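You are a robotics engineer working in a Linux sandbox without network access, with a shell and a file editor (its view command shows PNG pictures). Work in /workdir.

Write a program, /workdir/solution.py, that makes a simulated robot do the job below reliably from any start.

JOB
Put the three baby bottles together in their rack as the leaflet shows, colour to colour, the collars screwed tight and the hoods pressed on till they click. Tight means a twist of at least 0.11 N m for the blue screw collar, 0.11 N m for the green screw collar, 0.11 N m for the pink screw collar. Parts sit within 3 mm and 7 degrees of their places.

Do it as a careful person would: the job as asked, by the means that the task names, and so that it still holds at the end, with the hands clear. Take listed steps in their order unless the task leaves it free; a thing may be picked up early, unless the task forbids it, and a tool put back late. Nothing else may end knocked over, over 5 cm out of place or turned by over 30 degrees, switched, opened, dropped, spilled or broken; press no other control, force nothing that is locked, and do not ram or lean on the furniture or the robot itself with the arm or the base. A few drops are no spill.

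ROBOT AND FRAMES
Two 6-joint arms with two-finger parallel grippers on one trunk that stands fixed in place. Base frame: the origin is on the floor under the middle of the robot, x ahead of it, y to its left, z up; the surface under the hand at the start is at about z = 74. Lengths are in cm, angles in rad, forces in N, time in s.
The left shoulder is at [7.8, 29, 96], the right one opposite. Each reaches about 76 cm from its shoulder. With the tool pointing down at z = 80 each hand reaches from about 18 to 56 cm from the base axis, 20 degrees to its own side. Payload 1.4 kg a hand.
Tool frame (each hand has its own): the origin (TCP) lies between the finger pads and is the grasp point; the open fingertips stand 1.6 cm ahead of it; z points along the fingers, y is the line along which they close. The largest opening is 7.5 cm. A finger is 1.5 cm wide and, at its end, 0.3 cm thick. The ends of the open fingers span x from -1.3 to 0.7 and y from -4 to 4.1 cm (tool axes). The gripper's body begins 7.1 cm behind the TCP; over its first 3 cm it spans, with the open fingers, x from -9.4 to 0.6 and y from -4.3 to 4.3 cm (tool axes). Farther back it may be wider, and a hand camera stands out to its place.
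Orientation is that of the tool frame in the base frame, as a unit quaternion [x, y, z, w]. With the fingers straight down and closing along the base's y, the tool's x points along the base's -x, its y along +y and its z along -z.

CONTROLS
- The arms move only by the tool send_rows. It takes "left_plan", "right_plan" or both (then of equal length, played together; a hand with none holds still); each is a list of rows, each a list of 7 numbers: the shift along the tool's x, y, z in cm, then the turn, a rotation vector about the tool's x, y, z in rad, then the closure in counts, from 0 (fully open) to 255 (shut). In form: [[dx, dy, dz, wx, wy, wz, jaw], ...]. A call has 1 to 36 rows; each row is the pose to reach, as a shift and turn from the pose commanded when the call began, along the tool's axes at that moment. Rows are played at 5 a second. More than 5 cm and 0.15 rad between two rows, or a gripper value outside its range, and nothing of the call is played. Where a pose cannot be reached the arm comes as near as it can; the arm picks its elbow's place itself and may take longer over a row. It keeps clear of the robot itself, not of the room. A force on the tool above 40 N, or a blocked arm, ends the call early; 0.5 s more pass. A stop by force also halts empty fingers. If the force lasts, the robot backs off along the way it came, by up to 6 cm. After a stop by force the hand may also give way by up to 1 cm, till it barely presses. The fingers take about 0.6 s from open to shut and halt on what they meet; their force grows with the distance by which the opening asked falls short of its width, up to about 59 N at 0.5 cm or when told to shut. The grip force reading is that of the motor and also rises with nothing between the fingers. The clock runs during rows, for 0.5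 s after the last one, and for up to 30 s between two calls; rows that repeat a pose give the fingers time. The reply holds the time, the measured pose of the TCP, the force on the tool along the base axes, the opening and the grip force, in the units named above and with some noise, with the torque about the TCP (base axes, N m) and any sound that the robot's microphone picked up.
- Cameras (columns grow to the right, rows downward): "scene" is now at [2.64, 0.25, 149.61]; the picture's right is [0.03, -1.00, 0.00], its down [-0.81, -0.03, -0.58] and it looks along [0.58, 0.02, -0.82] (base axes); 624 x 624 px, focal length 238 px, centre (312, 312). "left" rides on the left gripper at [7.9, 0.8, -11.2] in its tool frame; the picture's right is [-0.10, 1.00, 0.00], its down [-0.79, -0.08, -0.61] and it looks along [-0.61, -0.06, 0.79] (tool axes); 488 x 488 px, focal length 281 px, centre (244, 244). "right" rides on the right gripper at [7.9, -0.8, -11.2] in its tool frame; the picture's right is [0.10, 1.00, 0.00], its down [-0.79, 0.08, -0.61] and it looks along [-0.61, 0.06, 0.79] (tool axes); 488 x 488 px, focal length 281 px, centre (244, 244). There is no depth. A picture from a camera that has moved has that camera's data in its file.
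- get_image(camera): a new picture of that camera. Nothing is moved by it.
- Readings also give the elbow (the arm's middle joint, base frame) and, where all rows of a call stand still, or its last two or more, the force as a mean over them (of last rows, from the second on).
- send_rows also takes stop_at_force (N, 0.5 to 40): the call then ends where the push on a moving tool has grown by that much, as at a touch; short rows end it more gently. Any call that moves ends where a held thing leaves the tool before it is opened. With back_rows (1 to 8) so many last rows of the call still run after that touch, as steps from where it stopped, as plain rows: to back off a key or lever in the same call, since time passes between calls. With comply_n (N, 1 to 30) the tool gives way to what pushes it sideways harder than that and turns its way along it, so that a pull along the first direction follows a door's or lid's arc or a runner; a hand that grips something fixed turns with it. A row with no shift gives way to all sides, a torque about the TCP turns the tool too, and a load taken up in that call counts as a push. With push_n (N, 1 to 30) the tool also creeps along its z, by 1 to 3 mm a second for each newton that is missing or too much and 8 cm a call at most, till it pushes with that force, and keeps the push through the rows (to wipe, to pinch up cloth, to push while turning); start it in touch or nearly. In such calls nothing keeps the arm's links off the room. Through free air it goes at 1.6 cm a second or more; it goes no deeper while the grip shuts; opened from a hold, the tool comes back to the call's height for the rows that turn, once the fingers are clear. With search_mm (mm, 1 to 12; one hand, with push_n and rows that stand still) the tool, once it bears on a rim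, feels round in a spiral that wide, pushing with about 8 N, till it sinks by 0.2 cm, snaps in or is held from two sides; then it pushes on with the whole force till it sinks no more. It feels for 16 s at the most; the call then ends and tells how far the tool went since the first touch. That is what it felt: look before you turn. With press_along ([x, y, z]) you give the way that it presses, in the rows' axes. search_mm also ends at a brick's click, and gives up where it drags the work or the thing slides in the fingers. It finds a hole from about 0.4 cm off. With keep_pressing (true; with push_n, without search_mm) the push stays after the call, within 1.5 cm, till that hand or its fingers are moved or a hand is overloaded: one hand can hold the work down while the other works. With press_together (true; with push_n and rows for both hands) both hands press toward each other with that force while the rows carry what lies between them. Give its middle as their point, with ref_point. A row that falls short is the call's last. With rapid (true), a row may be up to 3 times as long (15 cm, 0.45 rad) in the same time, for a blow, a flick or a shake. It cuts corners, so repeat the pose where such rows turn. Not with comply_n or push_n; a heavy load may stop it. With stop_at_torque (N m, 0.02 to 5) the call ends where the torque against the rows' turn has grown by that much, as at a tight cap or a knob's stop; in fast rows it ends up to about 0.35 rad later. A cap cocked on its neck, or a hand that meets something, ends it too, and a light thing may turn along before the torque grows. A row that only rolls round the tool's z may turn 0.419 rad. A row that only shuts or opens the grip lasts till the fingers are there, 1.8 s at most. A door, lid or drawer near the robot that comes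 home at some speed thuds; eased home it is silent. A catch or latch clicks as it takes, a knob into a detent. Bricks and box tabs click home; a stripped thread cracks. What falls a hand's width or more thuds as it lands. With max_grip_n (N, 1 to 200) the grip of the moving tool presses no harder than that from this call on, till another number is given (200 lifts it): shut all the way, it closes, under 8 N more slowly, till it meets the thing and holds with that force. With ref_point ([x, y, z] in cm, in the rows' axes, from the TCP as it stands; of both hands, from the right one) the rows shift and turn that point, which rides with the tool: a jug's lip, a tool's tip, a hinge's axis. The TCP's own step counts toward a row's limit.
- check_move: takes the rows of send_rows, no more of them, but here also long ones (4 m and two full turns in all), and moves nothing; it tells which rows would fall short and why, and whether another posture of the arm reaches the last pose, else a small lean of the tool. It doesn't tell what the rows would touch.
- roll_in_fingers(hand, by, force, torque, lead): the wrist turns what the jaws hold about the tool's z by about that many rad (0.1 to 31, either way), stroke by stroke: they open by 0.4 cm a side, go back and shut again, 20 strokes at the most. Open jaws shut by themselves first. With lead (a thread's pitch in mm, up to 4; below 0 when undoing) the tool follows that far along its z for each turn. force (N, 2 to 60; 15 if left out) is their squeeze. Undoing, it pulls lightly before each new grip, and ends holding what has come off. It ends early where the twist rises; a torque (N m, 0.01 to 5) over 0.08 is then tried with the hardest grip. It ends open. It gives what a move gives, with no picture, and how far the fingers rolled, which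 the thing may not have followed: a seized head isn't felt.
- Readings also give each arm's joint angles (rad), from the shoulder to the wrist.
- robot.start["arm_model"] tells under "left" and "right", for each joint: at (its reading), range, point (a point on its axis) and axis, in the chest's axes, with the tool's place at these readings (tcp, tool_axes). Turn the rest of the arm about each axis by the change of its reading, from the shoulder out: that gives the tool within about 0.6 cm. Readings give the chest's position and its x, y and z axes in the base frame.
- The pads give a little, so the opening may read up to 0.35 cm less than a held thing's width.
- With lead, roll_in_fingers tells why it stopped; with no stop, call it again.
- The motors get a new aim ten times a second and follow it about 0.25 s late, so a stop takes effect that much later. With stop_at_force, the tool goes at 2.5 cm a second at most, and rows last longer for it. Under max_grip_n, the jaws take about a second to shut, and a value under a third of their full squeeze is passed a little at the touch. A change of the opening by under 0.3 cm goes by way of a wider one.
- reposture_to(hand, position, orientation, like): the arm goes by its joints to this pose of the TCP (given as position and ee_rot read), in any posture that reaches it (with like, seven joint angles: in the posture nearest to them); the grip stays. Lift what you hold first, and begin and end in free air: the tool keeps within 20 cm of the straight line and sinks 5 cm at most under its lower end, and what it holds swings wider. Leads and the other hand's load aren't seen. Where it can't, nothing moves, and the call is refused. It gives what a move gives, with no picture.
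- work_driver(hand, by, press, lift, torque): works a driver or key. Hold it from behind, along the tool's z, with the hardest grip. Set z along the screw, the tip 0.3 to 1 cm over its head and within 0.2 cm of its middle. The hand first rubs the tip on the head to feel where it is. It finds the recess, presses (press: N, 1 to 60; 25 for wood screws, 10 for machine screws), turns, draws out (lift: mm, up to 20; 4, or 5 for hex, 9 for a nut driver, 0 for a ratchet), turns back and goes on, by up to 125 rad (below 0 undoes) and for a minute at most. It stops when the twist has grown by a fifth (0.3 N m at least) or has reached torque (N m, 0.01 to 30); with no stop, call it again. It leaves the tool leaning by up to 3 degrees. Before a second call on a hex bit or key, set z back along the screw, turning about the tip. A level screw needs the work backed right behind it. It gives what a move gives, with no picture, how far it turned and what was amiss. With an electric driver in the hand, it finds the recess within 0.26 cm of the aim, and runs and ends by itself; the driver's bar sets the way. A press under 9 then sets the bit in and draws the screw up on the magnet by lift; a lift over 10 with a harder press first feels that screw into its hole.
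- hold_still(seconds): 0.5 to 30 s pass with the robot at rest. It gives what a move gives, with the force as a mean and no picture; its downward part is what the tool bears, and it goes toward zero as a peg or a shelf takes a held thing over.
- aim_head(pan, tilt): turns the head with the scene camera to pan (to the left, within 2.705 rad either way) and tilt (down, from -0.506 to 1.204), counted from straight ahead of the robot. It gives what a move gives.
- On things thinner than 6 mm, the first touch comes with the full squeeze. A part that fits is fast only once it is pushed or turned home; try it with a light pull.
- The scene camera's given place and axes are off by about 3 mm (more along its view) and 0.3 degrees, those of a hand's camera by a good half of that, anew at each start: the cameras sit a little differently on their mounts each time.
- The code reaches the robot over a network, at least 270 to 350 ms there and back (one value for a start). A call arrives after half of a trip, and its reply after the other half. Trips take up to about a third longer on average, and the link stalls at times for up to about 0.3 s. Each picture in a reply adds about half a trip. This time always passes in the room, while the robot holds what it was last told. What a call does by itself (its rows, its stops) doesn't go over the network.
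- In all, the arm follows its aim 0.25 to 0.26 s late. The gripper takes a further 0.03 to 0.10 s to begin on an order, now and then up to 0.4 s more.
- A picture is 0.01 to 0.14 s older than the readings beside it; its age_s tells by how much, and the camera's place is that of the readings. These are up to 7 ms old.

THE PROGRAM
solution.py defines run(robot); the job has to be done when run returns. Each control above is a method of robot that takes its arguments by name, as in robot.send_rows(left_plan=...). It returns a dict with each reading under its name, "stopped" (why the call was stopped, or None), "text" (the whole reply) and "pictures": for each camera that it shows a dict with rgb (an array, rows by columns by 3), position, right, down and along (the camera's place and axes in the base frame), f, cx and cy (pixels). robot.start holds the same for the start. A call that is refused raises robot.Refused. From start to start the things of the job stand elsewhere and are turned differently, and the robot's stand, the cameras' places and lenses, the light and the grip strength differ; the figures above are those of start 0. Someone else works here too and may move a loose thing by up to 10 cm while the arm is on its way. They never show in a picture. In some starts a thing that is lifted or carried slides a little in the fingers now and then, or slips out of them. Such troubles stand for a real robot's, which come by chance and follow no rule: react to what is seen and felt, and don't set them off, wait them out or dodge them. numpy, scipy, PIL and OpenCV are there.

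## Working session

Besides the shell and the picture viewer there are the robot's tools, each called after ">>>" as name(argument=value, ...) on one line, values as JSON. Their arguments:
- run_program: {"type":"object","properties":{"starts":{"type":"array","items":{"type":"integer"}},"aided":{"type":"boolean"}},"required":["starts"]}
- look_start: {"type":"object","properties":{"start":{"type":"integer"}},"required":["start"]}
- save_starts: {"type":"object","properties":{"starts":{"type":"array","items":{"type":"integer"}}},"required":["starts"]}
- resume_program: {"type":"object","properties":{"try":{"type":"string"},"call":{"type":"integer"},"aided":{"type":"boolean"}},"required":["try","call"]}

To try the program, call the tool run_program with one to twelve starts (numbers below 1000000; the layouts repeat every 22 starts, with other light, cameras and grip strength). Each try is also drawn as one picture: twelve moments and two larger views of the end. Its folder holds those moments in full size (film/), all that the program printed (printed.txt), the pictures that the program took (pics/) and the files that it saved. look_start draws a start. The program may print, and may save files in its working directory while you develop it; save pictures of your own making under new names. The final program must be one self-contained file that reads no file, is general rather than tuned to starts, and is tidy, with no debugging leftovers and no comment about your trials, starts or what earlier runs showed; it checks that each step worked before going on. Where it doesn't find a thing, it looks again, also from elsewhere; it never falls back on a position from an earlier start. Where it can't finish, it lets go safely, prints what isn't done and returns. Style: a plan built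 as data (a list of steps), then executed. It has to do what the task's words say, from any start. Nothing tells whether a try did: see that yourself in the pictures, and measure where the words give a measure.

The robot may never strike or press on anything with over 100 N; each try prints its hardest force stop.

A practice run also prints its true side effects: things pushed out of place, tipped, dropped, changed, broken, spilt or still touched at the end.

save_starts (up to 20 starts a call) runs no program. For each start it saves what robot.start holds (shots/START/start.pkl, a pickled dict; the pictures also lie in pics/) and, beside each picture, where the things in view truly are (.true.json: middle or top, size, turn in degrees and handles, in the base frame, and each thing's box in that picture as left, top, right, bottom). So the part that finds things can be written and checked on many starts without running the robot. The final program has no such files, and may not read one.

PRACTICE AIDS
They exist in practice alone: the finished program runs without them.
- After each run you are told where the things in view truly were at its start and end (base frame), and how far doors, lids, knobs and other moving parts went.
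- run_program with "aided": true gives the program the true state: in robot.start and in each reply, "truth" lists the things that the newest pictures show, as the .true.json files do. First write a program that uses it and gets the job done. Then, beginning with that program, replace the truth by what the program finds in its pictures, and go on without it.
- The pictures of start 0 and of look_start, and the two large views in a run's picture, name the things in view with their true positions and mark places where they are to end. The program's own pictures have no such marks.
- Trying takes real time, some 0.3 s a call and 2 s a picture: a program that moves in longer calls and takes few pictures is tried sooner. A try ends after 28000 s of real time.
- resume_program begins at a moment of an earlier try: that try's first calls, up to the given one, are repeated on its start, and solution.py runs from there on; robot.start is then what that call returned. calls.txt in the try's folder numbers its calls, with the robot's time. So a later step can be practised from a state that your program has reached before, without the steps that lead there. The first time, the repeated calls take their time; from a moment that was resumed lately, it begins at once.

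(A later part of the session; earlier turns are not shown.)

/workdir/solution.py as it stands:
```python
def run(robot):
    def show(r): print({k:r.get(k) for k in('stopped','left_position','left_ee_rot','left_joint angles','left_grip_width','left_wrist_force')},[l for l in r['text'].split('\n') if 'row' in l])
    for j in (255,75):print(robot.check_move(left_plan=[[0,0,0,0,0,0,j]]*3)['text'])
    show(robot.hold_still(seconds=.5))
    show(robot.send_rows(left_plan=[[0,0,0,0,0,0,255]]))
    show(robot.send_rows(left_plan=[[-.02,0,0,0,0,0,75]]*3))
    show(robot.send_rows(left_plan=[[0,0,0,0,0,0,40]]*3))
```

```bash
cd /workdir && cat src/50_arm.py src/60_world.py src/70_handling.py
```

```text
# ---------------------------------------------------------------------------
# An arm: where its tool truly is, and how to move it in spite of its friction.
# ---------------------------------------------------------------------------

ERROR_SPREAD = np.r_[rad([3.5, 2.0, 1.5]), [0.45] * 3, [0.3] * 12, [0.15] * 3, [rad(0.5)] * 3]
OPEN = 7.5
SUBSETS = grid(*[(0, 1)] * 6)


class Arm:
    def __init__(self, robot, name, side):
        self.robot, self.name, self.side = robot, name, side
        self.base = np.array([6.0, 30.0 * side, 96.0])
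        self.error = np.zeros(len(ERROR_SPREAD))
        self.mount = Mount()
        self.held = None
        self.jaw = 0
        self.read(robot.start)
        self.seen_at = self.q
        self.command = self.q
        self.heading, self.extra_lead = np.zeros(6), np.zeros((2, 6))
        self.spheres = np.vstack([HAND_SPHERES, [8.6, 0.8 * side, -12, 2.0]])

    def read(self, reply):
        pose = shift(reply[self.name + "_position"])
        pose[:3, :3] = Rotation.from_quat(reply[self.name + "_ee_rot"]).as_matrix()
        self.q = backward(self.base, pose)[0]
        self.width = reply[self.name + "_grip_width"]
        self.force = np.array(reply[self.name + "_wrist_force"])
        self.torque = np.array(reply[self.name + "_wrist_torque"])

    # The tool's true pose is the read one, displaced by wrist offsets, a smooth field and a local rest.

    def error_map(self, q):
        swivel = rot(2, q[..., 0])
        pitched = swivel @ rot(1, q[..., 1:4].sum(-1))
        M = np.zeros(q.shape[:-1] + (6, len(ERROR_SPREAD)))
        M[..., 3:, :3] = np.stack([swivel[..., :3, 1], pitched[..., :3, 0], (pitched @ rot(0, q[..., 4]))[..., :3, 2]], -1)
        terms = [1 + 0 * q[..., 0], q[..., 0] + 0.3 * self.side, 2 * (q[..., 1:4].sum(-1) - 2.6), q[..., 4], q[..., 2] - 1.4]
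        M[..., :3, 3:18] = np.concatenate([axes(swivel) * term[..., None, None] for term in terms], -1)
        M[..., 18:] = np.eye(6)
        return M

    def nudge(self, d):
        self.error = self.error + d

    def age(self, estimate):
        """The local rest holds only near the posture where it was seen."""
        moved = difference(forward(self.base, self.seen_at), forward(self.base, self.q))
        keep = np.ones(len(self.error))
        keep[18:] = np.exp(-(0.3 + norm(moved[:3]) + 20 * norm(moved[3:])) / 25)
        self.error = self.error * keep
        estimate.loosen(self, ERROR_SPREAD * np.sqrt(1 - keep ** 2), keep)
        self.seen_at = self.q

    def tool(self, q=None):
        q = self.q if q is None else q
        return displaced(forward(self.base, q), self.error_map(q) @ self.error)

    def solve(self, T):
        """The joint readings at which the tool truly is at T, and their margin."""
        q, margin = backward(self.base, T)
        for _ in range(3):
            q, margin = backward(self.base, displaced(T, -self.error_map(q) @ self.error))
        return q, margin

    def links(self, q):
        """Spheres along the upper arm, the forearm and the wrist."""
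        joints = skeleton(self.base, q)
        spots = [(0, 0.6, 4.5), (0, 0.8, 4.5), (0, 1, 6.5), (1, 0.2, 6.5), (1, 0.4, 5.5), (1, 0.6, 5), (1, 0.8, 4.5), (1, 1, 5), (2, 0.6, 4.5), (2, 1, 4)]
        return np.stack([joints[..., k, :] * (1 - t) + joints[..., k + 1, :] * t for k, t, _ in spots], -2), np.array([r for *_, r in spots])

    def send(self, commands, jaws=None, **options):
        """Play commanded joint angles; returns the robot's last reply."""
        jaws = [self.jaw] * len(commands) if jaws is None else jaws
        rows, last = [], self.command
        for q, jaw in zip(np.clip(commands, JOINT_LOW + [0, 0, 0.3, 0, 0, 0], JOINT_HIGH), jaws):
            step = difference(forward(self.base, last), forward(self.base, q))
            pieces = int(max(norm(step[:3]) / 4.6, norm(step[3:]) / 0.14)) + 1
            rows += [(last + (q - last) * k / pieces, jaw) for k in range(1, pieces + 1)]
            last = q
        for start in range(0, len(rows), 36):
            joints, jaws = zip(*rows[start:start + 36])
            steps = inv(forward(self.base, self.command)) @ forward(self.base, np.array(joints))
            plan = np.c_[pos(steps), turn_vector(axes(steps)), jaws].tolist()
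            reply = self.robot.send_rows(**{self.name + "_plan": plan}, **options)
            self.read(reply)
            self.command, self.jaw = joints[-1], jaws[-1]
            if reply["stopped"]:
                self.command, self.heading = self.q, np.zeros(6)
                break
        return reply

    def lead(self, q, heading):
        """How far ahead of each joint its command has to be for it to slide that way (0: to stay put)."""
        reach = norm(skeleton(0, q)[:, :2])
        friction = np.array([5.6, max(14, 0.68 * reach[2]), 17, 12.5 + 0.8 * abs(reach[3] - reach[2]), 11 + 6 * abs(q[4]), 13.3])
        sag = np.array([0, -2.5, -4, 0.5, 0, 0])
        back, ahead = self.extra_lead
        return (sag + heading * friction) / 1000 + (back * (1 - heading) + ahead * (1 + heading)) / 2

    def follow(self, path, load=0.0, jaws=None, rest=1, free=True, **options):
        """Move so that the readings follow path, and learn what lead the joints turned out to need."""
        before, last, commands = self.q, self.q, []
        if abs(path[-1] - before).max() > 0.25:
            self.extra_lead *= 0.6
        driven = np.zeros(6, bool)
        for q in path:
            moving = abs(q - last) > 0.0004
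            self.heading, last, driven = np.where(moving, np.sign(q - last), self.heading), np.where(moving, q, last), driven | moving
            commands.append(q + self.lead(q, self.heading * np.where(driven, 1, 0.4)))
        commands = list(np.array(commands) + load)
        reply = self.send(commands + commands[-1:] * rest, None if jaws is None else list(jaws) + list(jaws[-1:]) * rest, **options)
        if free and not reply["stopped"]:
            gain = 0.8 if abs(path[-1] - before).max() < 0.25 else 0.3
            self.extra_lead[(self.heading > 0).astype(int), np.arange(6)] += gain * driven * np.clip(path[-1] - self.q, -0.015, 0.015)
            self.extra_lead = np.clip(self.extra_lead, -0.025, 0.025)
        return reply

    def joint_path(self, waypoints, speed=1.0):
        """Rows through joint waypoints, easing in and out."""
        waypoints = np.vstack([self.q, waypoints])
        dense = np.vstack([np.linspace(a, b, 12, endpoint=False) for a, b in zip(waypoints[:-1], waypoints[1:])] + [waypoints[-1:]])
        poses = forward(self.base, dense)
        steps = difference(poses[:-1], poses[1:])
        length = np.r_[0, np.cumsum(np.maximum(norm(steps[:, :3]) / 4.2, norm(steps[:, 3:]) / 0.125) / speed + 1e-6)]
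        pace = np.ones(int(length[-1]) + 2)
        pace[[0, -1]] = 0.5
        marks = np.cumsum(pace) / pace.sum() * length[-1]
        return np.stack([np.interp(marks, length, column) for column in dense.T], 1)

    def straight(self, goal, step=1.0):
        """Joint readings along the straight way from the tool's pose to goal, slowing down at the end."""
        start = self.tool()
        d = difference(start, goal)
        pace = np.r_[np.ones(int(max(norm(d[:3]) / step, norm(d[3:]) / 0.1)) + 1), 0.55, 0.2]
        path, margin = self.solve(displaced(start, d * (np.cumsum(pace) / pace.sum())[:, None]))
        if margin.min() < 0:
            raise Trouble("the way is out of reach")
        return path

    def settle(self, goal, tolerance=0.08, height=0.15, tries=4, point=(0, 0, 0), free=True):
        """Creep up on goal with as few joints, and as few reversals, as will bring a point of the tool there."""
        weights = 1 / np.array([tolerance, tolerance, height, rad(2), rad(2), rad(5)])
        for _ in range(tries):
            here = self.tool() @ shift(point)
            miss = weights * difference(here, goal @ shift(point))
            if norm(miss) < 1:
                break
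            J = weights[:, None] * difference(here, self.tool(self.q + 1e-4 * np.eye(6)) @ shift(point)).T / 1e-4
            parts = J * SUBSETS[:, None]
            moves = np.linalg.solve(np.swapaxes(parts, 1, 2) @ parts + 300 * np.eye(6), (miss @ parts)[..., None])[..., 0]
            scatter = np.array([1, 1.6, 1.6, 1.6, 1.5, 1.5]) / 1000 * SUBSETS * np.where(moves * self.heading > 0, 1, 1.7)
            cost = norm(miss - moves @ J.T) ** 2 + scatter ** 2 @ (J ** 2).sum(0)
            cost[backward(self.base, forward(self.base, self.q + moves))[1] < 0.02] = np.inf
            if not SUBSETS[cost.argmin()].any():
                break
            self.follow(self.q + moves[cost.argmin()] * np.array([[0.5], [0.85], [1]]), rest=0, free=free)
        return difference(self.tool() @ shift(point), goal @ shift(point))

    def jaw_for(self, width):
        return float(np.clip(255 * (1 - (width - 0.05) / OPEN), 0, 255))

    def grip(self, width, rows=3, **options):
        return self.send([self.command] * rows, [self.jaw_for(width)] * rows, **options)
# ---------------------------------------------------------------------------
# The world: the things, the room round them and ways that keep clear of both.
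# ---------------------------------------------------------------------------

PLATFORM = Thing("platform", shift(3.5, 0, 60), pieces=[(np.eye(4), Slab(25, 88, 30))])
ON_TABLE = np.array([1, 1, 0.02, 0.003, 0.003, 0.02])
FAR = 4.0


class World:
    def __init__(self, robot):
        self.robot = robot
        self.estimate = Estimate()
        self.arms = [Arm(robot, "left", 1), Arm(robot, "right", -1)]
        self.head = Mount()
        self.things, self.room, self.walls = [], [PLATFORM], []
        self.random = np.random.default_rng(0)
        self.estimate.reset(self.head, np.r_[0.3, 0.3, 0.4, rad([0.3] * 3)])
        for arm in self.arms:
            self.estimate.reset(arm, ERROR_SPREAD)
            self.estimate.reset(arm.mount, np.r_[[0.15] * 3, rad([0.17] * 3)])

    def add(self, thing, spread):
        self.things.append(thing)
        self.estimate.reset(thing, spread)
        return thing

    def other(self, arm):
        return self.arms[arm is self.arms[0]]

    def view(self, arm=None):
        name = arm.name if arm else "scene"
        picture = self.robot.get_image(camera=name)["pictures"][name]
        if arm:
            arm.age(self.estimate)
        return View(picture, arm.mount if arm else self.head, arm)

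    def look(self, arm=None, loose=()):
        """Take a picture and correct the estimate by it; loose things are searched for on their own."""
        fit = Fit(self.view(arm), self.things, self.estimate)
        if arm:
            fit.find_hand()
        fit.refine((4, 3), leave_out=loose)
        for thing in loose:
            fit.find_thing(thing)
        fit.refine((3, 3))
        fit.trace()
        fit.refine((2, 2), least=0.3)
        fit.commit()
        return fit

    def clearances(self, arm, q, width, held=None, ignore=()):
        """Gaps (cm) at the postures q, one column for each obstacle near; held are points in the tool's frame."""
        fingers = finger_points(FINGER_POINTS, width)
        hand = np.vstack([fingers, arm.spheres[:, :3]] + ([] if held is None else [held]))
        centres, sizes = arm.links(q)
        points = np.concatenate([apply(arm.tool(q), hand), centres], 1)
        radii = np.r_[np.zeros(len(fingers)), arm.spheres[:, 3], np.zeros(len(hand) - len(fingers) - len(arm.spheres)), sizes]
        gaps = [(points[..., 2] - TABLE - radii).min(1)]
        gaps += [(points @ normal - offset - radii).min(1) for normal, offset in self.walls]
        low, high = points.min((0, 1)), points.max((0, 1))
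        for thing in self.things + self.room:
            if thing.holder or thing in ignore:
                continue
            gap = np.full(len(q), FAR)
            for offset, shape in thing.pieces:
                pose = thing.pose() @ offset
                middle = apply(pose, shape.middle[None])[0]
                box = (abs(axes(pose)) @ shape.half if isinstance(shape, Slab) else shape.reach) + FAR
                if (middle + box + 6.5 > low).all() and (middle - box - 6.5 < high).all():
                    which, point = np.nonzero(abs(points[..., 2] - middle[2]) - radii < np.max(box * UP))
                    near = (abs(points[which, point] - middle) - radii[point, None] < box).all(1)
                    which, point = which[near], point[near]
                    np.minimum.at(gap, which, shape.distance(apply(inv(pose), points[which, point])) - radii[point])
            if gap.min() < FAR:
                gaps.append(gap)
        return np.minimum(np.stack(gaps, 1), FAR)

    def apart(self, arm, q):
        """The gap between an arm at the postures q and the other arm."""
        def bulk(arm, q):
            centres, sizes = arm.links(q)
            hand = apply(forward(arm.base, q), np.array([[0, 0, -1], [-4.4, 0, -7], [-4.4, 0, -14], [7, 0, -12]]))
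            return np.concatenate([centres, hand], -2), np.r_[sizes, 5, 7, 4, 3.5]

        (mine, r), (theirs, s) = bulk(arm, q), bulk(self.other(arm), self.other(arm).q)
        return (norm(mine[:, :, None] - theirs) - r[:, None] - s).min((1, 2))

    def route(self, arm, goal, width):
        """Joint waypoints to goal that keep the arm and what it holds clear of everything."""
        held = apply(arm.held.local, arm.held.shape.surface(1.3)) if arm.held else None
        ends = self.clearances(arm, np.array([arm.q, goal]), width, held).min(1)

        def shortfall(way):
            way = np.vstack([arm.q, way])
            counts = [int(abs((b - a) * [60, 50, 45, 25, 20, 12]).sum() / 2.5) + 2 for a, b in zip(way[:-1], way[1:])]
            q = np.vstack([np.linspace(a, b, n) for a, b, n in zip(way[:-1], way[1:], counts)])
            tcp = pos(forward(arm.base, q))
            needed = np.minimum(2.5, np.minimum(ends[0] + 0.2 * norm(tcp - tcp[0]), ends[1] + 0.2 * norm(tcp - tcp[-1])) - 0.25)
            gaps = np.minimum(self.clearances(arm, q, width, held).min(1), self.apart(arm, q) - 1)
            return max((needed - gaps).max(), 0)

        def raised(q, height):
            lifted, margin = arm.solve(shift(0, 0, height) @ arm.tool(q))
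            return lifted if margin > 0.05 else q - height / 55 * np.array([0, 1, 0, 0, 0, 0])

        ways = [[goal]]
        for a, b in sorted(grid([0, 4, 8, 13, 19], [0, 4, 8, 13, 19]).tolist(), key=sum)[1:]:
            ways.append([raised(arm.q, a)] * (a > 0) + [raised(goal, b)] * (b > 0) + [goal])
        for _ in range(40):
            a, b = raised(arm.q, self.random.uniform(3, 15)), raised(goal, self.random.uniform(3, 15))
            via = (a + b) / 2 + self.random.normal(size=6) * [0.15, 0.3, 0.3, 0.3, 0.3, 0.5] - [0, 0.25, 0, 0, 0, 0]
            ways.append([a, np.clip(via, JOINT_LOW + [0, 0.1, 0.6, 0.1, 0.1, 0.1], JOINT_HIGH - 0.1), b, goal])
        tried = []
        for way in ways:
            tried.append(shortfall(way))
            if tried[-1] == 0:
                return way
        if min(tried) > 0.7:
            raise Trouble("no free way was found")
        return ways[int(np.argmin(tried))]

    def travel(self, arm, goal, width=None, speed=1.0):
        """Go to a posture (or a pose of the tool) by a free way, the fingers opening to width meanwhile."""
        if goal.ndim == 2:
            goal, margin = arm.solve(goal)
            if margin < 0:
                raise Trouble("the place is out of reach")
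        path = arm.joint_path(self.route(arm, goal, max(arm.width, width or 0)), speed)
        jaws = None if width is None else [arm.jaw] * (len(path) // 3) + [arm.jaw_for(width)] * (len(path) - len(path) // 3)
        reply = arm.follow(path, jaws=jaws)
        if reply["stopped"]:
            raise Trouble(f"the {arm.name} arm was stopped: {reply['stopped']}")

    def park(self, arm):
        self.travel(arm, np.array([0.1 * arm.side, -0.45, 1.55, 1.35, 0, 0]))

    def attach(self, arm, thing, spread):
        thing.local, thing.holder, arm.held, thing.seat = inv(arm.tool()) @ thing.local, arm, thing, None
        self.estimate.reset(thing, spread)

    def detach(self, arm, spread):
        thing = arm.held
        thing.local, thing.holder, arm.held = thing.pose(), None, None
        self.estimate.reset(thing, spread)
# ---------------------------------------------------------------------------
# Choosing grasps.
# ---------------------------------------------------------------------------

# Where a part may be pinched: height on its axis, how far ahead of the TCP that point lies, the width there and a cost.
PINCHES = {
    "bottle": [(6.4, 0.3, 5.1, 0.0), (9.3, 0.7, 4.2, 0.4)],
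    "tube": [(7.8, 0.5, 4.05, 0.0)],
    "insert": [(1.75, 1.05, 2.2, 0.0)],
    "teat": [(1.7, 0.8, 3.14, 0.0)],
    "collar": [(1.45, 0.7, 5.1, 0.0)],
    "hood": [(2.4, 0.4, 4.95, 0.0)],
}
SPINS = rad(np.arange(0, 360, 7.5))


class Hold:
    """The tool's pose on a part, but for a spin about the part's axis."""

    def __init__(self, pose, width, cost=0.0):
        self.pose, self.width, self.cost = pose, width, cost
        self.opening = min(OPEN, width + 1.8)


def holds_for(kind, leans):
    return [Hold(shift(0, 0, height) @ rot(1, np.pi - rad(lean)) @ shift(0, 0, -ahead), width, cost)
            for height, ahead, width, cost in PINCHES[kind] for lean in leans]


def rate(world, arm, tools, opening, lifts, ignore=()):
    """What it costs to come straight down on each of these tool poses; infinite where it cannot be done."""
    q, margin = arm.solve(shift(0, 0, np.array(lifts))[:, None] @ tools)
    margin = margin.min(0)
    cost = np.full(len(tools), np.inf)
    able = np.flatnonzero((margin > 0.05) & (tools[:, 2, 2] < 0.3))
    if len(able):
        gaps = world.clearances(arm, q[:, able].reshape(-1, 6), opening, ignore=ignore).reshape(len(lifts), len(able), -1).min(0)
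        tilt = np.arccos(-tools[able, 2, 2])
        cost[able] = (3 * (np.maximum(1.2 - gaps, 0) ** 2).sum(1) + 60 * np.maximum(0.25 - margin[able], 0) ** 2 + 0.5 * tilt ** 2
                      + 0.1 * (q[0, able, 4:] ** 2).sum(1) + np.where(gaps.min(1) < 0.12, np.inf, 0))
    return cost
```

```bash
cd /workdir && cat devhook.py tmp/x1.py build.py
```

```text
# ---- development hook ----
import pickle, os, time as _time
np.set_printoptions(precision=2, suppress=True, linewidth=200)
import sys as _sys, types as _types
_S = _types.ModuleType('S'); _sys.modules['S'] = _S
for _n, _v in list(globals().items()):
    if isinstance(_v, type) and _v.__module__ == __name__:
        _v.__module__ = 'S'; setattr(_S, _n, _v)
LOG = open('log.txt', 'a', buffering=1)
def log(*a): print(*a, file=LOG)
class Rec:
    def __init__(s, r, n=0): s.r = r; s.start = r.start; s.Refused = r.Refused; s.n = n; s.t = 0; s.truth = None; s.f = open('calls.pkl', 'ab')
    def __getattr__(s, k):
        def call(**a):
            r = getattr(s.r, k)(**a); s.n += 1; s.t = r.get('time', s.t)
            if r.get('truth') and k == 'get_image': s.truth = r['truth']
            extra = [l for l in r['text'].split('\n') if not l.startswith(('left_', 'right_', 'time', 'chest', 'head', 'left joints', 'right joints', 'taken'))]
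            if extra or r.get('stopped'): log(f'  #{s.n} t={s.t} !!', r.get('stopped') or '', *extra)
            s.last = r
            return r
        return call
def snapshot(obj, name):
    class P(pickle.Pickler):
        def persistent_id(s, o):
            if isinstance(o, Rec): return 'robot'
            for k, v in _shared().items():
                if o is v: return k
    with open(name, 'wb') as f: P(f).dump(obj)
def _shared(): return dict(SHAPES, RING=RING, POST=POST, PLATE=PLATE, BOARD=BOARD)
def restore(name, robot=None):
    class U(pickle.Unpickler):
        def persistent_load(s, k): return robot if k == 'robot' else _shared()[k]
    return U(open(name, 'rb')).load()
def overlay(fit, sc=2):
    v = fit.view; im = cv2.resize(np.ascontiguousarray(v.rgb[..., ::-1]), None, fx=sc, fy=sc, interpolation=cv2.INTER_CUBIC)
    for t in fit.things:
        P = fit.edges(t)[0]
        if len(P):
            col = (0, 0, 255) if fit.support.get(t, 0) < .5 else (0, 255, 255)
            for a, b in (v.project(P) + .5) * sc:
                if 0 <= a < im.shape[1] - 1 and 0 <= b < im.shape[0] - 1: im[int(b):int(b) + 2, int(a):int(a) + 2] = col
    return im
_follow = Arm.follow
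def follow(s, path, load=0.0, *a, **k):
    q0, sag = s.q, s.extra_lead.copy(); r = _follow(s, path, load, *a, **k)
    pickle.dump(dict(n=s.robot.n, arm=s.name, q0=q0, path=np.array(path), cmd=s.command, q=s.q, sag=sag, heading=s.heading, load=load, F=s.force, T=s.torque, held=str(s.held)), s.robot.f); s.robot.f.flush()
    d = difference(s.tool(path[-1]), s.tool())
    log(f'  #{s.robot.n} t={s.robot.t} {s.name[0]} {len(path)}r at', pos(s.tool()), 'miss', d[:3], 'dq', np.round((s.q - path[-1]) * 1e3).astype(int), 'F', s.force, 'T', s.torque, 'w', s.width)
    return r
Arm.follow = follow
_view = World.view
def view(s, arm=None):
    v = _view(s, arm); os.makedirs('snap', exist_ok=True)
    tones, v.tones = v.tones, None; rgb, v.rgb = v.rgb, cv2.imencode('.png', v.rgb)[1]; cover, v.cover = v.cover, cv2.imencode('.png', v.cover)[1]
    snapshot((s, v, s.robot.truth), f'snap/{s.robot.n:04d}.pkl'); v.tones, v.rgb, v.cover = tones, rgb, cover
    return v
World.view = view
_commit = Fit.commit
def commit(s):
    _commit(s); w = s.view; rob = ROBOT[0]
    cv2.imwrite(f'snap/{rob.n:04d}.jpg', overlay(s))
    msg = ''
    if w.arm:
        d = w.arm.error_map(w.q) @ s.total[s.estimate.blocks[w.arm]]; msg = f'{w.arm.name[0]} dp {d[:3]} dw {np.degrees(d[3:]).round(1)}'
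    moved = [f'{t}:{s.total[s.estimate.blocks[t]][:3]}/{np.degrees(norm(s.total[s.estimate.blocks[t]][3:])):.0f}d s{s.support.get(t, 0):.2f}' for t in s.things if t.holder or norm(s.total[s.estimate.blocks[t]][:3]) > .12]
    log(f'  #{rob.n} LOOK q={s.quality():.2f} n={sum(s.count.values())}', msg, *moved[:5])
Fit.commit = commit
ROBOT = [None]
def kind_of(n): return 'hood' if 'hood' in n else n.split()[-1]
def true_pose(t):
    T = rot(2, rad(t['yaw'])) @ rot(0, rad(t['tilt'])) if t['tilt'] else np.eye(4)
    return shift(t['centre']) @ T @ shift(0, 0, -t['size'][2] / 2)
def tell(rob, thing):
    c = [t for t in rob.truth or [] if kind_of(t['name']) == thing.kind and norm(thing.middle() - t['centre']) < 4]
    for t in c: log('    TRUTH', t['name'], t['centre'], 'yaw', t['yaw'], 'tilt', t['tilt'], 'est-true', thing.middle() - t['centre'])
def furnish(w, v, x, y):
    ring=[(shift(0,k*RING_PITCH,0),RING) for k in (1,0,-1)]
    w.rack=w.add(Thing('rack',shift(x,y,TABLE),pieces=[(np.eye(4),PLATE)]+ring),ON_TABLE*[.5,.5,1,1,1,1])
    w.boards=[w.add(Thing('board',shift(x-2.9,y+s*30.5,TABLE),pieces=[(np.eye(4),BOARD)]+[(shift(k*9.5,0,0),POST) for k in (-1,0,1) if s>0]),ON_TABLE*[1.5,1.5,1,1,1,1]) for s in (1,-1)]
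    w.walls=[(np.array([0,-1.,0]),-(y+63))]
    w.room.append(Thing('leaflet',shift(x+25,y,TABLE),pieces=[(np.eye(4),Slab(14,46,30))]))
def begin(robot):
    rob=ROBOT[0]=Rec(robot);w=World(rob)
    for a in w.arms:w.park(a)
    rob.aim_head(pan=0,tilt=1.0)
    v=w.view();furnish(w,v,51.3,-2.2)
    for t in rob.truth:
        k=kind_of(t['name'])
        if k in SHAPES:w.add(Thing(k,true_pose(t),t['name'].split()[0] if k in('bottle','collar','hood') else None),np.r_[.1,.1,.05,[.02 if t['tilt'] else .003]*3])
    f=Fit(v,w.things,w.estimate)
    for t in [w.rack]+w.boards:f.find_thing(t)
    f.refine((3,2,2));f.commit()
    return rob,w
def near(w,kind,x,y): return min((t for t in w.things if t.kind==kind),key=lambda t:norm(t.middle()[:2]-[x,y]))
def choose(w,arm,thing,seat,leans,pinch=None):
    best=None
    for h in holds_for(thing.kind,leans):
        if pinch and abs(h.width-pinch)>.1:continue
        a=rate(w,arm,thing.pose()@rot(2,SPINS)@h.pose,h.opening,(0,1.5,3,6))
        if np.isinf(a.min()):continue
        b=rate(w,arm,seat@rot(2,SPINS)@h.pose,h.width+1.2,(0,2,4,7),ignore=[thing]) if seat is not None else np.zeros(1)
        c=a.min()+b.min()+h.cost
        if best is None or c<best[0]:best=c,h,SPINS[a.argmin()]
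    log('choose',thing,best[0],'lean',np.degrees(np.arccos(-best[1].pose[2,2])).round(),'w',best[1].width,'spin',np.degrees(best[2]))
    return best[1:]
def up(T,z):return shift(0,0,z)@T
def pick(w,arm,thing,hold,spin,force=20):
    log('PICK',thing)
    goal=lambda:thing.pose()@rot(2,spin)@hold.pose
    top=apply(thing.pose(),thing.shape.surface())[:,2].max();rise=top+3.7-goal()[2,3]
    w.travel(arm,up(goal(),rise),hold.opening)
    w.estimate.loosen(thing,np.r_[.2,.2,.03,[.01]*3]);w.look(arm,[thing])
    arm.follow(arm.straight(up(goal(),rise-1.5)));pass;w.look(arm)
    arm.follow(arm.straight(goal()));w.look(arm);arm.settle(goal(),.15,.12)
    r=arm.grip(0,5,max_grip_n=force);log('gripped',arm.width,r[arm.name+'_grasp_force'])
    w.attach(arm,thing,np.r_[.15,.15,.15,[.04]*3]);
    arm.follow(arm.straight(up(arm.tool(),4)));w.look(arm,[thing]);tell(w.robot,thing)
    log('inhand',pos(thing.local),thing.local[:3,2],'planned',pos(inv(hold.pose)),inv(hold.pose)[:3,2])
def place(w,arm,seat,entry,stop=0.,width=None,release=True):
    thing=arm.held;log('PLACE',thing);width=arm.width
    c=rate(w,arm,seat()@rot(2,SPINS)@inv(thing.local),width+1.2,(stop,2,4,entry+2.5));spin=SPINS[c.argmin()];log('cost',c.min())
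    goal=lambda:seat()@rot(2,spin)@inv(thing.local)
    w.travel(arm,up(goal(),entry+2.5));w.estimate.loosen(thing,np.r_[.05,.05,.05,[.01]*3]);w.look(arm,[thing])
    arm.follow(arm.straight(up(goal(),entry+.5)));w.look(arm);arm.settle(up(goal(),entry+.4),point=pos(thing.local));w.look(arm);tell(w.robot,thing)
    arm.follow(arm.straight(up(goal(),stop),.4),free=False);w.look(arm);tell(w.robot,thing)
    if release:let_go(w,arm,seat)
    return goal
def let_go(w,arm,seat):
    thing=arm.held
    arm.grip(arm.width+1.6);w.detach(arm,np.r_[.1,.1,.2,[.02]*3]);thing.local=seat()
    w.look(arm,[thing]);tell(w.robot,thing)
    arm.follow(arm.straight(up(arm.tool(),5)));w.look(arm);log('seated',thing,pos(thing.local),thing.local[:3,2],'seat',pos(seat()))
def mark(w,name): snapshot(w,name+'.pkl');log('MARK',name,w.robot.n);print('MARK',name,w.robot.n)

def resume(robot,run_,name,n):
    rob=ROBOT[0]=Rec(robot,n);w=restore(f'/workdir/runs/{run_}/{name}.pkl',rob);return rob,w
import glob,sys
src='\n\n'.join(open(f).read().strip()+'\n' for f in sorted(glob.glob('/workdir/src/[0-9]*.py')))
open('/workdir/S.py','w').write(src)
if len(sys.argv)>1:
    if sys.argv[1]=='final': open('/workdir/solution.py','w').write(src)
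    else: open('/workdir/solution.py','w').write(src+'\n\n'+open('/workdir/devhook.py').read()+'\n\n'+open(sys.argv[1]).read())
```

View /workdir/start0/pics/000_scene.png

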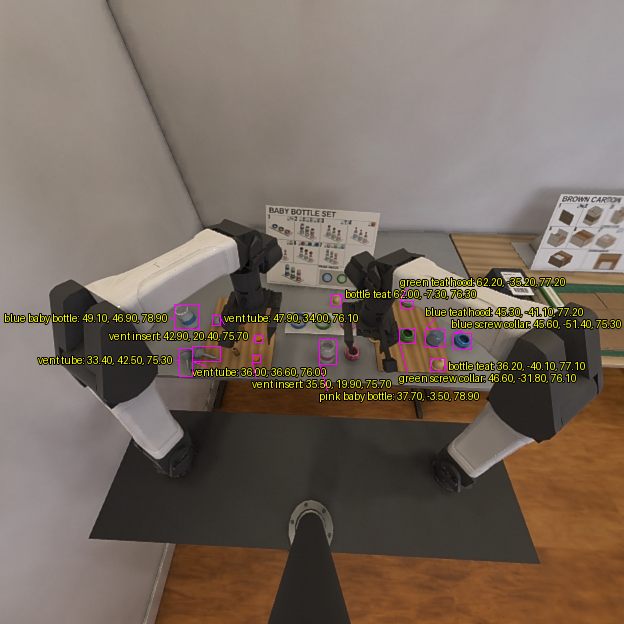

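```bash
cd /workdir && ls tmp runs pics && cat runs/009_start0/log.txt | head -80
```

```text
pics:

runs:
002_start1
004_start1
005_start0
005_start10
005_start2
005_start4
006_start41
007_start0
008_start0
008_start2
008_start4
009_start0
010_start0
011_start0
012_start0

tmp:
a.png
a1.py
a2.py
b.png
b2.py
e.py
e1.py
e2.py
e3.py
f1.py
fr.py
fr2.py
g.py
g2.py
k.py
k2.py
k3.py
m0.png
m1.png
m2.png
m3.png
mask.py
mask_left.png
mask_right.png
plot.py
scenes.pkl
scenes2.pkl
x1.py
  #1 t=2.6 l 8r at [ 27.18  32.3  116.17] miss [-0.28  0.15  1.25] dq [ 10 -22 -25  -3   3   2] F [ 0.3 -1.8  4.4] T [-0.05  0.11  0.04] w 7.48
  #2 t=5.6 r 8r at [ 26.95 -32.37 115.37] miss [-0.51 -0.22  0.45] dq [ -5 -22  -2   3  10   0] F [ 0.4  2.1 -4. ] T [ 0.03 -0.08 -0.06] w 7.51
  #4 LOOK q=0.87 n=766  rack:[-0.24  0.03 -0.  ]/0d s0.95 board:[-1.67 -1.01 -0.  ]/1d s0.90 board:[-0.25  0.1  -0.  ]/0d s1.00
choose pink bottle 0.2894296399651035 lean 10.0 w 5.1 spin 37.5
PICK pink bottle
  #5 t=12.0 r 12r at [37.32 -3.18 87.29] miss [-0.41  0.31 -0.22] dq [  5   7  -2   4 -16   3] F [-7.4 -6.3 -0.2] T [-0.03  0.07  0.07] w 6.81
  #6 LOOK q=0.72 n=955 r dp [-0.09  0.42  0.36] dw [ 0.8 -2.2  0.7] rack:[0.12 0.02 0.  ]/0d s0.79
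  #7 t=14.7 r 4r at [37.33 -3.42 85.78] miss [-0.32  0.03 -0.23] dq [ 5  1  8 -1 -1 -1] F [-3.  -0.3  2. ] T [-0.01  0.06 -0.04] w 6.81
  #8 LOOK q=0.64 n=876 r dp [-0.    0.14 -0.07] dw [-0.   0.1  0.4]
  #9 t=18.1 r 8r at [37.79 -3.36 80.78] miss [0.13 0.09 0.06] dq [ 0  2 -6  2  1  0] F [-1.7  0.7  2.8] T [0.01 0.09 0.12] w 6.81
  #10 LOOK q=0.61 n=686 r dp [-0.1   0.01 -0.05] dw [-0.3 -0.1  0.1]
gripped 5.05 16.2
  #12 t=24.4 r 7r at [37.5  -3.63 84.27] miss [-0.15 -0.2  -0.32] dq [-2  5  6  0 -2 -2] F [-0.9  0.2 -4.5] T [ 0.07 -0.03  0.01] w 5.05
  #13 LOOK q=0.75 n=677 r dp [-0.01 -0.   -0.1 ] dw [ 0.1 -0.   0. ] pink bottle:[-0.24  0.07  0.01]/1d s0.42
    TRUTH pink baby bottle [37.5, -3.6, 82.5] yaw -147.0 tilt 1 est-true [0.17 0.1  0.02]
inhand [0.85 0.1  6.51] [-0.17 -0.02 -0.99] planned [ 1.11 -0.    6.6 ] [-0.17  0.   -0.98]
PLACE pink bottle
cost 0.06846092524158329
  #14 t=27.8 r 7r at [ 51.12 -11.93  86.54] miss [ 0.11 -0.31  0.68] dq [ -5 -10  -9  13   4   0] F [5.8 2.7 0.9] T [-0.08  0.1  -0.09] w 5.05
  #15 LOOK q=0.82 n=775 r dp [-0.07 -0.05 -0.19] dw [ 0.1 -0.5 -0.1] pink bottle:[-0.    0.    0.03]/1d s0.44
  #16 t=30.8 r 5r at [ 51.45 -11.61  83.66] miss [ 0.38 -0.09 -0.23] dq [ -5  11 -13  -6   0   0] F [-13.2  -6.7  -0.3] T [0.04 0.08 0.03] w 5.05
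  #17 LOOK q=0.77 n=746 r dp [-0.01 -0.22  0.04] dw [ 0.1 -0.2 -0.2] pink bottle:[-0.01 -0.01 -0.01]/0d s0.55
  #18 t=33.0 r 3r at [ 51.24 -11.56  83.74] miss [ 0.18 -0.03  0.01] dq [-1  1 -3 -4  2  1] F [ 1.5 -1.1 -1.4] T [ 0.02 -0.08  0.04] w 5.05
  #19 t=34.4 r 3r at [ 51.08 -11.58  83.74] miss [ 0.01 -0.04 -0.01] dq [-1  0  1  0 -2 -5] F [-1.7 -0.3 -0.4] T [ 0.04 -0.1   0.08] w 5.05
  #20 LOOK q=0.75 n=752 r dp [ 0.02  0.03 -0.  ] dw [-0.  -0.1  0. ] pink bottle:[ 0. -0.  0.]/0d s0.48
    TRUTH pink baby bottle [51.1, -11.6, 82.2] yaw -148.0 tilt 2 est-true [ 0.14  0.11 -0.14]
  #21 t=38.2 r 7r at [ 51.56 -11.08  81.76] miss [0.49 0.43 0.38] dq [  5  -4  -9 -14   1   2] F [-1.9 -0.9  2.5] T [-0.03  0.04 -0.11] w 5.04
  #22 t=39.6 r 3r at [ 51.44 -11.18  81.4 ] miss [0.38 0.32 0.01] dq [  0  -4   6 -24  -9   1] F [6.  2.5 3.3] T [ 0.13 -0.07 -0.09] w 5.04
  #23 t=41.1 r 3r at [ 51.43 -11.18  81.43] miss [ 0.36  0.32 -0.01] dq [  0  -1   1 -19  -8   3] F [3.2 1.4 0.6] T [ 0.16 -0.08 -0.11] w 5.04
  #24 LOOK q=0.83 n=774 r dp [ 0.12  0.08 -0.01] dw [ 0.2 -0.  -0.1] pink bottle:[-0. -0.  0.]/0d s0.37
    TRUTH pink baby bottle [51.4, -11.2, 79.9] yaw -148.0 tilt 7 est-true [ 0.32  0.19 -0.15]
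  #26 LOOK q=0.77 n=757 r dp [-0.05 -0.09 -0.05] dw [-0.1  0.2  0. ]
    TRUTH pink baby bottle [51.1, -11.5, 79.7] yaw -149.0 tilt 0 est-true [ 0.15  0.08 -0.02]
  #27 t=47.3 r 8r at [ 49.9  -12.09  85.44] miss [-0.9  -0.41 -0.97] dq [-1 14 16 20  0  2] F [-8.4 -4.9 -3.3] T [ 0.12 -0.01  0.08] w 6.63
  #28 LOOK q=0.78 n=819 r dp [-0.03 -0.02 -0.04] dw [ 0.   0.1 -0. ]
seated pink bottle [ 51.21 -11.46  74.78] [0.01 0.01 1.  ] seat [ 51.17 -11.47  74.81]
  #29 t=51.7 r 12r at [ 27.6  -32.49 115.69] miss [-0.12 -0.64  0.56] dq [-16 -24   6 -21  15 -14] F [0.1 0.9 2.2] T [-0.09 -0.06  0.02] w 6.63
MARK bottle 29
[47.82 33.99 76.11] [0.5  0.84 0.21] -100.0 inf [inf inf]
[47.82 33.99 76.11] [0.5  0.84 0.21] -90.0 inf [inf inf]
[47.82 33.99 76.11] [0.5  0.84 0.21] -80.0 inf [inf inf]
[47.82 33.99 76.11] [0.5  0.84 0.21] -70.0 inf [ inf 3.34]
[47.82 33.99 76.11] [0.5  0.84 0.21] -60.0 inf [ inf 3.03]
[47.82 33.99 76.11] [0.5  0.84 0.21] -50.0 inf [ inf 2.65]
[47.82 33.99 76.11] [0.5  0.84 0.21] -40.0 inf [ inf 2.75]
[47.82 33.99 76.11] [0.5  0.84 0.21] -30.0 inf [ inf 2.63]
[47.82 33.99 76.11] [0.5  0.84 0.21] -20.0 inf [inf 2.4]
[47.82 33.99 76.11] [0.5  0.84 0.21] -10.0 inf [ inf 3.52]
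[47.82 33.99 76.11] [0.5  0.84 0.21] 0.0 inf [inf inf]
[47.82 33.99 76.11] [0.5  0.84 0.21] 10.0 inf [inf inf]
[47.82 33.99 76.11] [0.5  0.84 0.21] 20.0 inf [ inf 1.75]
[47.82 33.99 76.11] [0.5  0.84 0.21] 30.0 inf [ inf 2.06]
[47.82 33.99 76.11] [0.5  0.84 0.21] 40.0 inf [2.73 2.16]
[47.82 33.99 76.11] [0.5  0.84 0.21] 50.0 inf [2.48 2.21]
[47.82 33.99 76.11] [0.5  0.84 0.21] 60.0 inf [2.47 2.33]
[47.82 33.99 76.11] [0.5  0.84 0.21] 70.0 inf [2.56 2.32]
[47.82 33.99 76.11] [0.5  0.84 0.21] 80.0 10.04 [2.58 2.41]
[47.82 33.99 76.11] [0.5  0.84 0.21] 90.0 2.54 [2.71 2.98]
[47.82 33.99 76.11] [0.5  0.84 0.21] 100.0 0.87 [inf inf]
[35.91 36.57 76.  ] [0.33 0.93 0.19] -100.0 5.82 [inf inf]
[35.91 36.57 76.  ] [0.33 0.93 0.19] -90.0 4.28 [inf inf]
[35.91 36.57 76.  ] [0.33 0.93 0.19] -80.0 inf [inf inf]
[35.91 36.57 76.  ] [0.33 0.93 0.19] -70.0 inf [ inf 3.34]
[35.91 36.57 76.  ] [0.33 0.93 0.19] -60.0 inf [ inf 3.03]
[35.91 36.57 76.  ] [0.33 0.93 0.19] -50.0 inf [ inf 2.65]
[35.91 36.57 76.  ] [0.33 0.93 0.19] -40.0 inf [ inf 2.75]
[35.91 36.57 76.  ] [0.33 0.93 0.19] -30.0 inf [ inf 2.63]
[35.91 36.57 76.  ] [0.33 0.93 0.19] -20.0 inf [inf 2.4]
[35.91 36.57 76.  ] [0.33 0.93 0.19] -10.0 inf [ inf 3.52]
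[35.91 36.57 76.  ] [0.33 0.93 0.19] 0.0 inf [inf inf]
[35.91 36.57 76.  ] [0.33 0.93 0.19] 10.0 inf [inf inf]
[35.91 36.57 76.  ] [0.33 0.93 0.19] 20.0 inf [ inf 1.75]
[35.91 36.57 76.  ] [0.33 0.93 0.19] 30.0 inf [ inf 2.06]
[35.91 36.57 76.  ] [0.33 0.93 0.19] 40.0 inf [2.73 2.16]
[35.91 36.57 76.  ] [0.33 0.93 0.19] 50.0 inf [2.48 2.21]
[35.91 36.57 76.  ] [0.33 0.93 0.19] 60.0 inf [2.47 2.33]
[35.91 36.57 76.  ] [0.33 0.93 0.19] 70.0 5.76 [2.56 2.32]
[35.91 36.57 76.  ] [0.33 0.93 0.19] 80.0 3.99 [2.58 2.41]
[35.91 36.57 76.  ] [0.33 0.93 0.19] 90.0 2.97 [2.71 2.98]
[35.91 36.57 76.  ] [0.33 0.93 0.19] 100.0 2.92 [inf inf]
```

```bash
cd /workdir && ls -lt tmp | head; cat tmp/k3.py; python3 tmp/k3.py 2>&1 | tail -40
```

```text
total 1013480
-rw-r--r-- 1 agent agent      1809 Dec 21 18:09 e3.py
-rw-r--r-- 1 agent agent      5234 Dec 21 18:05 e.py
-rw-r--r-- 1 agent agent   2235059 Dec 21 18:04 a.png
-rw-r--r-- 1 agent agent      3832 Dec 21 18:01 x1.py
-rw-r--r-- 1 agent agent      2450 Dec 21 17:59 fr2.py
-rw-r--r-- 1 agent agent       744 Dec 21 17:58 fr.py
-rw-r--r-- 1 agent agent       614 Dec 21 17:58 plot.py
-rw-r--r-- 1 agent agent       559 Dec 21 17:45 g2.py
-rw-r--r-- 1 agent agent      1100 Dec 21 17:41 k3.py
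import sys;sys.path.insert(0,'/workdir')
from klib import *
from scipy.optimize import least_squares
E=[];W=[];Js=[];Q=[]
for s in (0,2,4,10):
  d=pickle.load(open(f'runs/005_start{s}/data.pkl','rb'))
  for l in d['log']:
        h=l['h']
        if l['r']['stopped']:continue
        r=l['r'];p=np.array(r[h+'_position']);R=Ro.from_quat(r[h+'_ee_rot']).as_matrix();q=ik(h,p,R)[0]
        J=jac(h,q);J[:3]/=100;Js.append(J);E.append(l['q'][-1]-q);W.append(np.r_[r[h+'_wrist_force'],r[h+'_wrist_torque']]);Q.append(q)
E,W,Js,Q=map(np.array,(E,W,Js,Q))
T=np.einsum('nij,ni->nj',Js,W)
np.set_printoptions(precision=2)
A=np.c_[E,np.ones(len(E))];c=np.linalg.lstsq(A,T,rcond=None)[0];print(c.T,(T-A@c).std(0),T.std(0))
for n in range(0,16):print(E[n]*1e3,W[n],T[n])
def model(x,kind):
    tau=-E*x[:6]
    if kind==0: return np.array([np.linalg.solve(J@J.T+np.diag([x[6]**2]*3+[x[7]**2]*3),J@t) for J,t in zip(Js,tau)])
for k in (0,):
    f=lambda x:((model(x,k)-W)/[1,1,1,.05,.05,.05]).ravel()
    o=least_squares(f,[80,80,80,10,10,10,.05,.05],loss='soft_l1');print(o.x,(model(o.x,k)-W).std(0),W.std(0))
[[-23.04  -1.31  -1.34  -4.58  -3.45   1.51   0.04]
 [  1.46  12.83 -29.78  11.37  16.98 -18.65   0.36]
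 [ 10.89  59.05 -46.27   6.08  16.31 -16.37   0.35]
 [  7.17  63.92 -19.22   8.5   17.3  -19.88   0.39]
 [ 12.33  -0.53   0.17   1.1   -5.2    1.93  -0.02]
 [  2.56  -2.14  -2.04  -3.22  -5.11  -2.31  -0.01]] [0.41 0.74 1.21 0.92 0.12 0.2 ] [0.43 1.26 2.46 2.02 0.14 0.24]
[ -0.77  -9.16  13.64 -22.72   2.98  26.01] [ 2.3   0.8   3.1  -0.03  0.06  0.07] [ 0.08 -0.35 -1.2  -0.51 -0.   -0.07]
[ -1.13 -18.09   7.43  11.26 -11.31 -24.02] [ 3.8  -4.3   3.5   0.01 -0.06 -0.13] [-0.13 -0.61 -2.2  -1.43 -0.02  0.14]
[ -5.31  17.3  -31.18  -0.6  -15.19 -27.13] [-7.5   1.1  -1.9  -0.1   0.03 -0.1 ] [ 0.33  1.17  2.73  1.88 -0.09  0.39]
[ -5.88  19.05 -10.64  10.66  15.52  17.39] [-13.3    4.1   -3.8    0.01  -0.06   0.09] [-0.81  2.01  3.9   3.39  0.06 -0.59]
[  4.37 -24.53   9.67  -8.55 -13.89 -20.7 ] [ 7.5  -2.6   0.7  -0.05  0.03 -0.07] [-0.5  -0.6  -2.37 -1.87  0.26  0.04]
[  1.66 -19.26 -43.16   4.59  14.23  18.45] [ 0.3  -0.5  -3.    0.09  0.06  0.1 ] [ 0.02  1.29  0.82  0.07 -0.03 -0.1 ]
[  0.07 -19.59 -38.52  33.91  14.21  11.37] [-1.2  -1.3  -3.9  -0.02 -0.08  0.11] [-0.65  1.53  1.1   0.11  0.22 -0.16]
[  0.59 -15.79 -37.69  33.41  10.2   10.04] [-0.5  -0.2  -4.2  -0.05 -0.06  0.1 ] [-0.1   1.65  1.22  0.16  0.04 -0.12]
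[  1.48 -17.23  -2.48  -6.2   10.14  10.46] [ 6.9  -5.8   2.8   0.12  0.05  0.11] [ 0.07 -1.04 -2.85 -2.18 -0.07  0.13]
[ -0.2  -20.52   2.14 -13.91   9.59   9.57] [ 7.3  -5.5   2.    0.07  0.05  0.14] [ 0.3  -0.83 -2.76 -2.2  -0.12  0.11]
[  2.92  -8.78 -17.47   2.92  10.97  13.57] [ 1.6  -2.9  -0.5   0.05  0.03  0.08] [-0.45  0.23 -0.56 -0.67  0.16 -0.05]
[  6.57   1.03 -32.99   8.75  11.58  12.65] [-3.9   1.4  -2.6   0.03 -0.07  0.08] [-0.52  1.08  1.7   1.02  0.14 -0.2 ]
[  7.98  10.72 -27.8   14.47  10.49  13.48] [-6.8   2.6  -3.5   0.05 -0.04  0.1 ] [-0.89  1.49  2.73  1.83  0.28 -0.34]
[ -3.77  15.75  -3.57   4.24 -15.02 -16.63] [-9.5   9.5  -3.7  -0.08 -0.02 -0.13] [ 0.49  1.87  3.6   3.31 -0.04  0.36]
[  1.62 -21.17  11.65 -13.41  13.36  17.35] [ 6.8  -3.7   1.2   0.09  0.06  0.11] [ 0.14 -0.55 -2.53 -1.8  -0.01  0.17]
[  3.6   39.33 -63.32  41.52  -9.82 -15.73] [-10.9    8.7   -5.7   -0.07  -0.09  -0.12] [ 0.44  2.49  4.35  3.52 -0.12  0.1 ]
[ 67.64  -6.82  35.52  -2.69 -28.78  -2.29  -0.    18.11] [6.83 3.51 2.39 0.07 0.09 0.09] [7.46 3.83 2.85 0.07 0.09 0.09]
```

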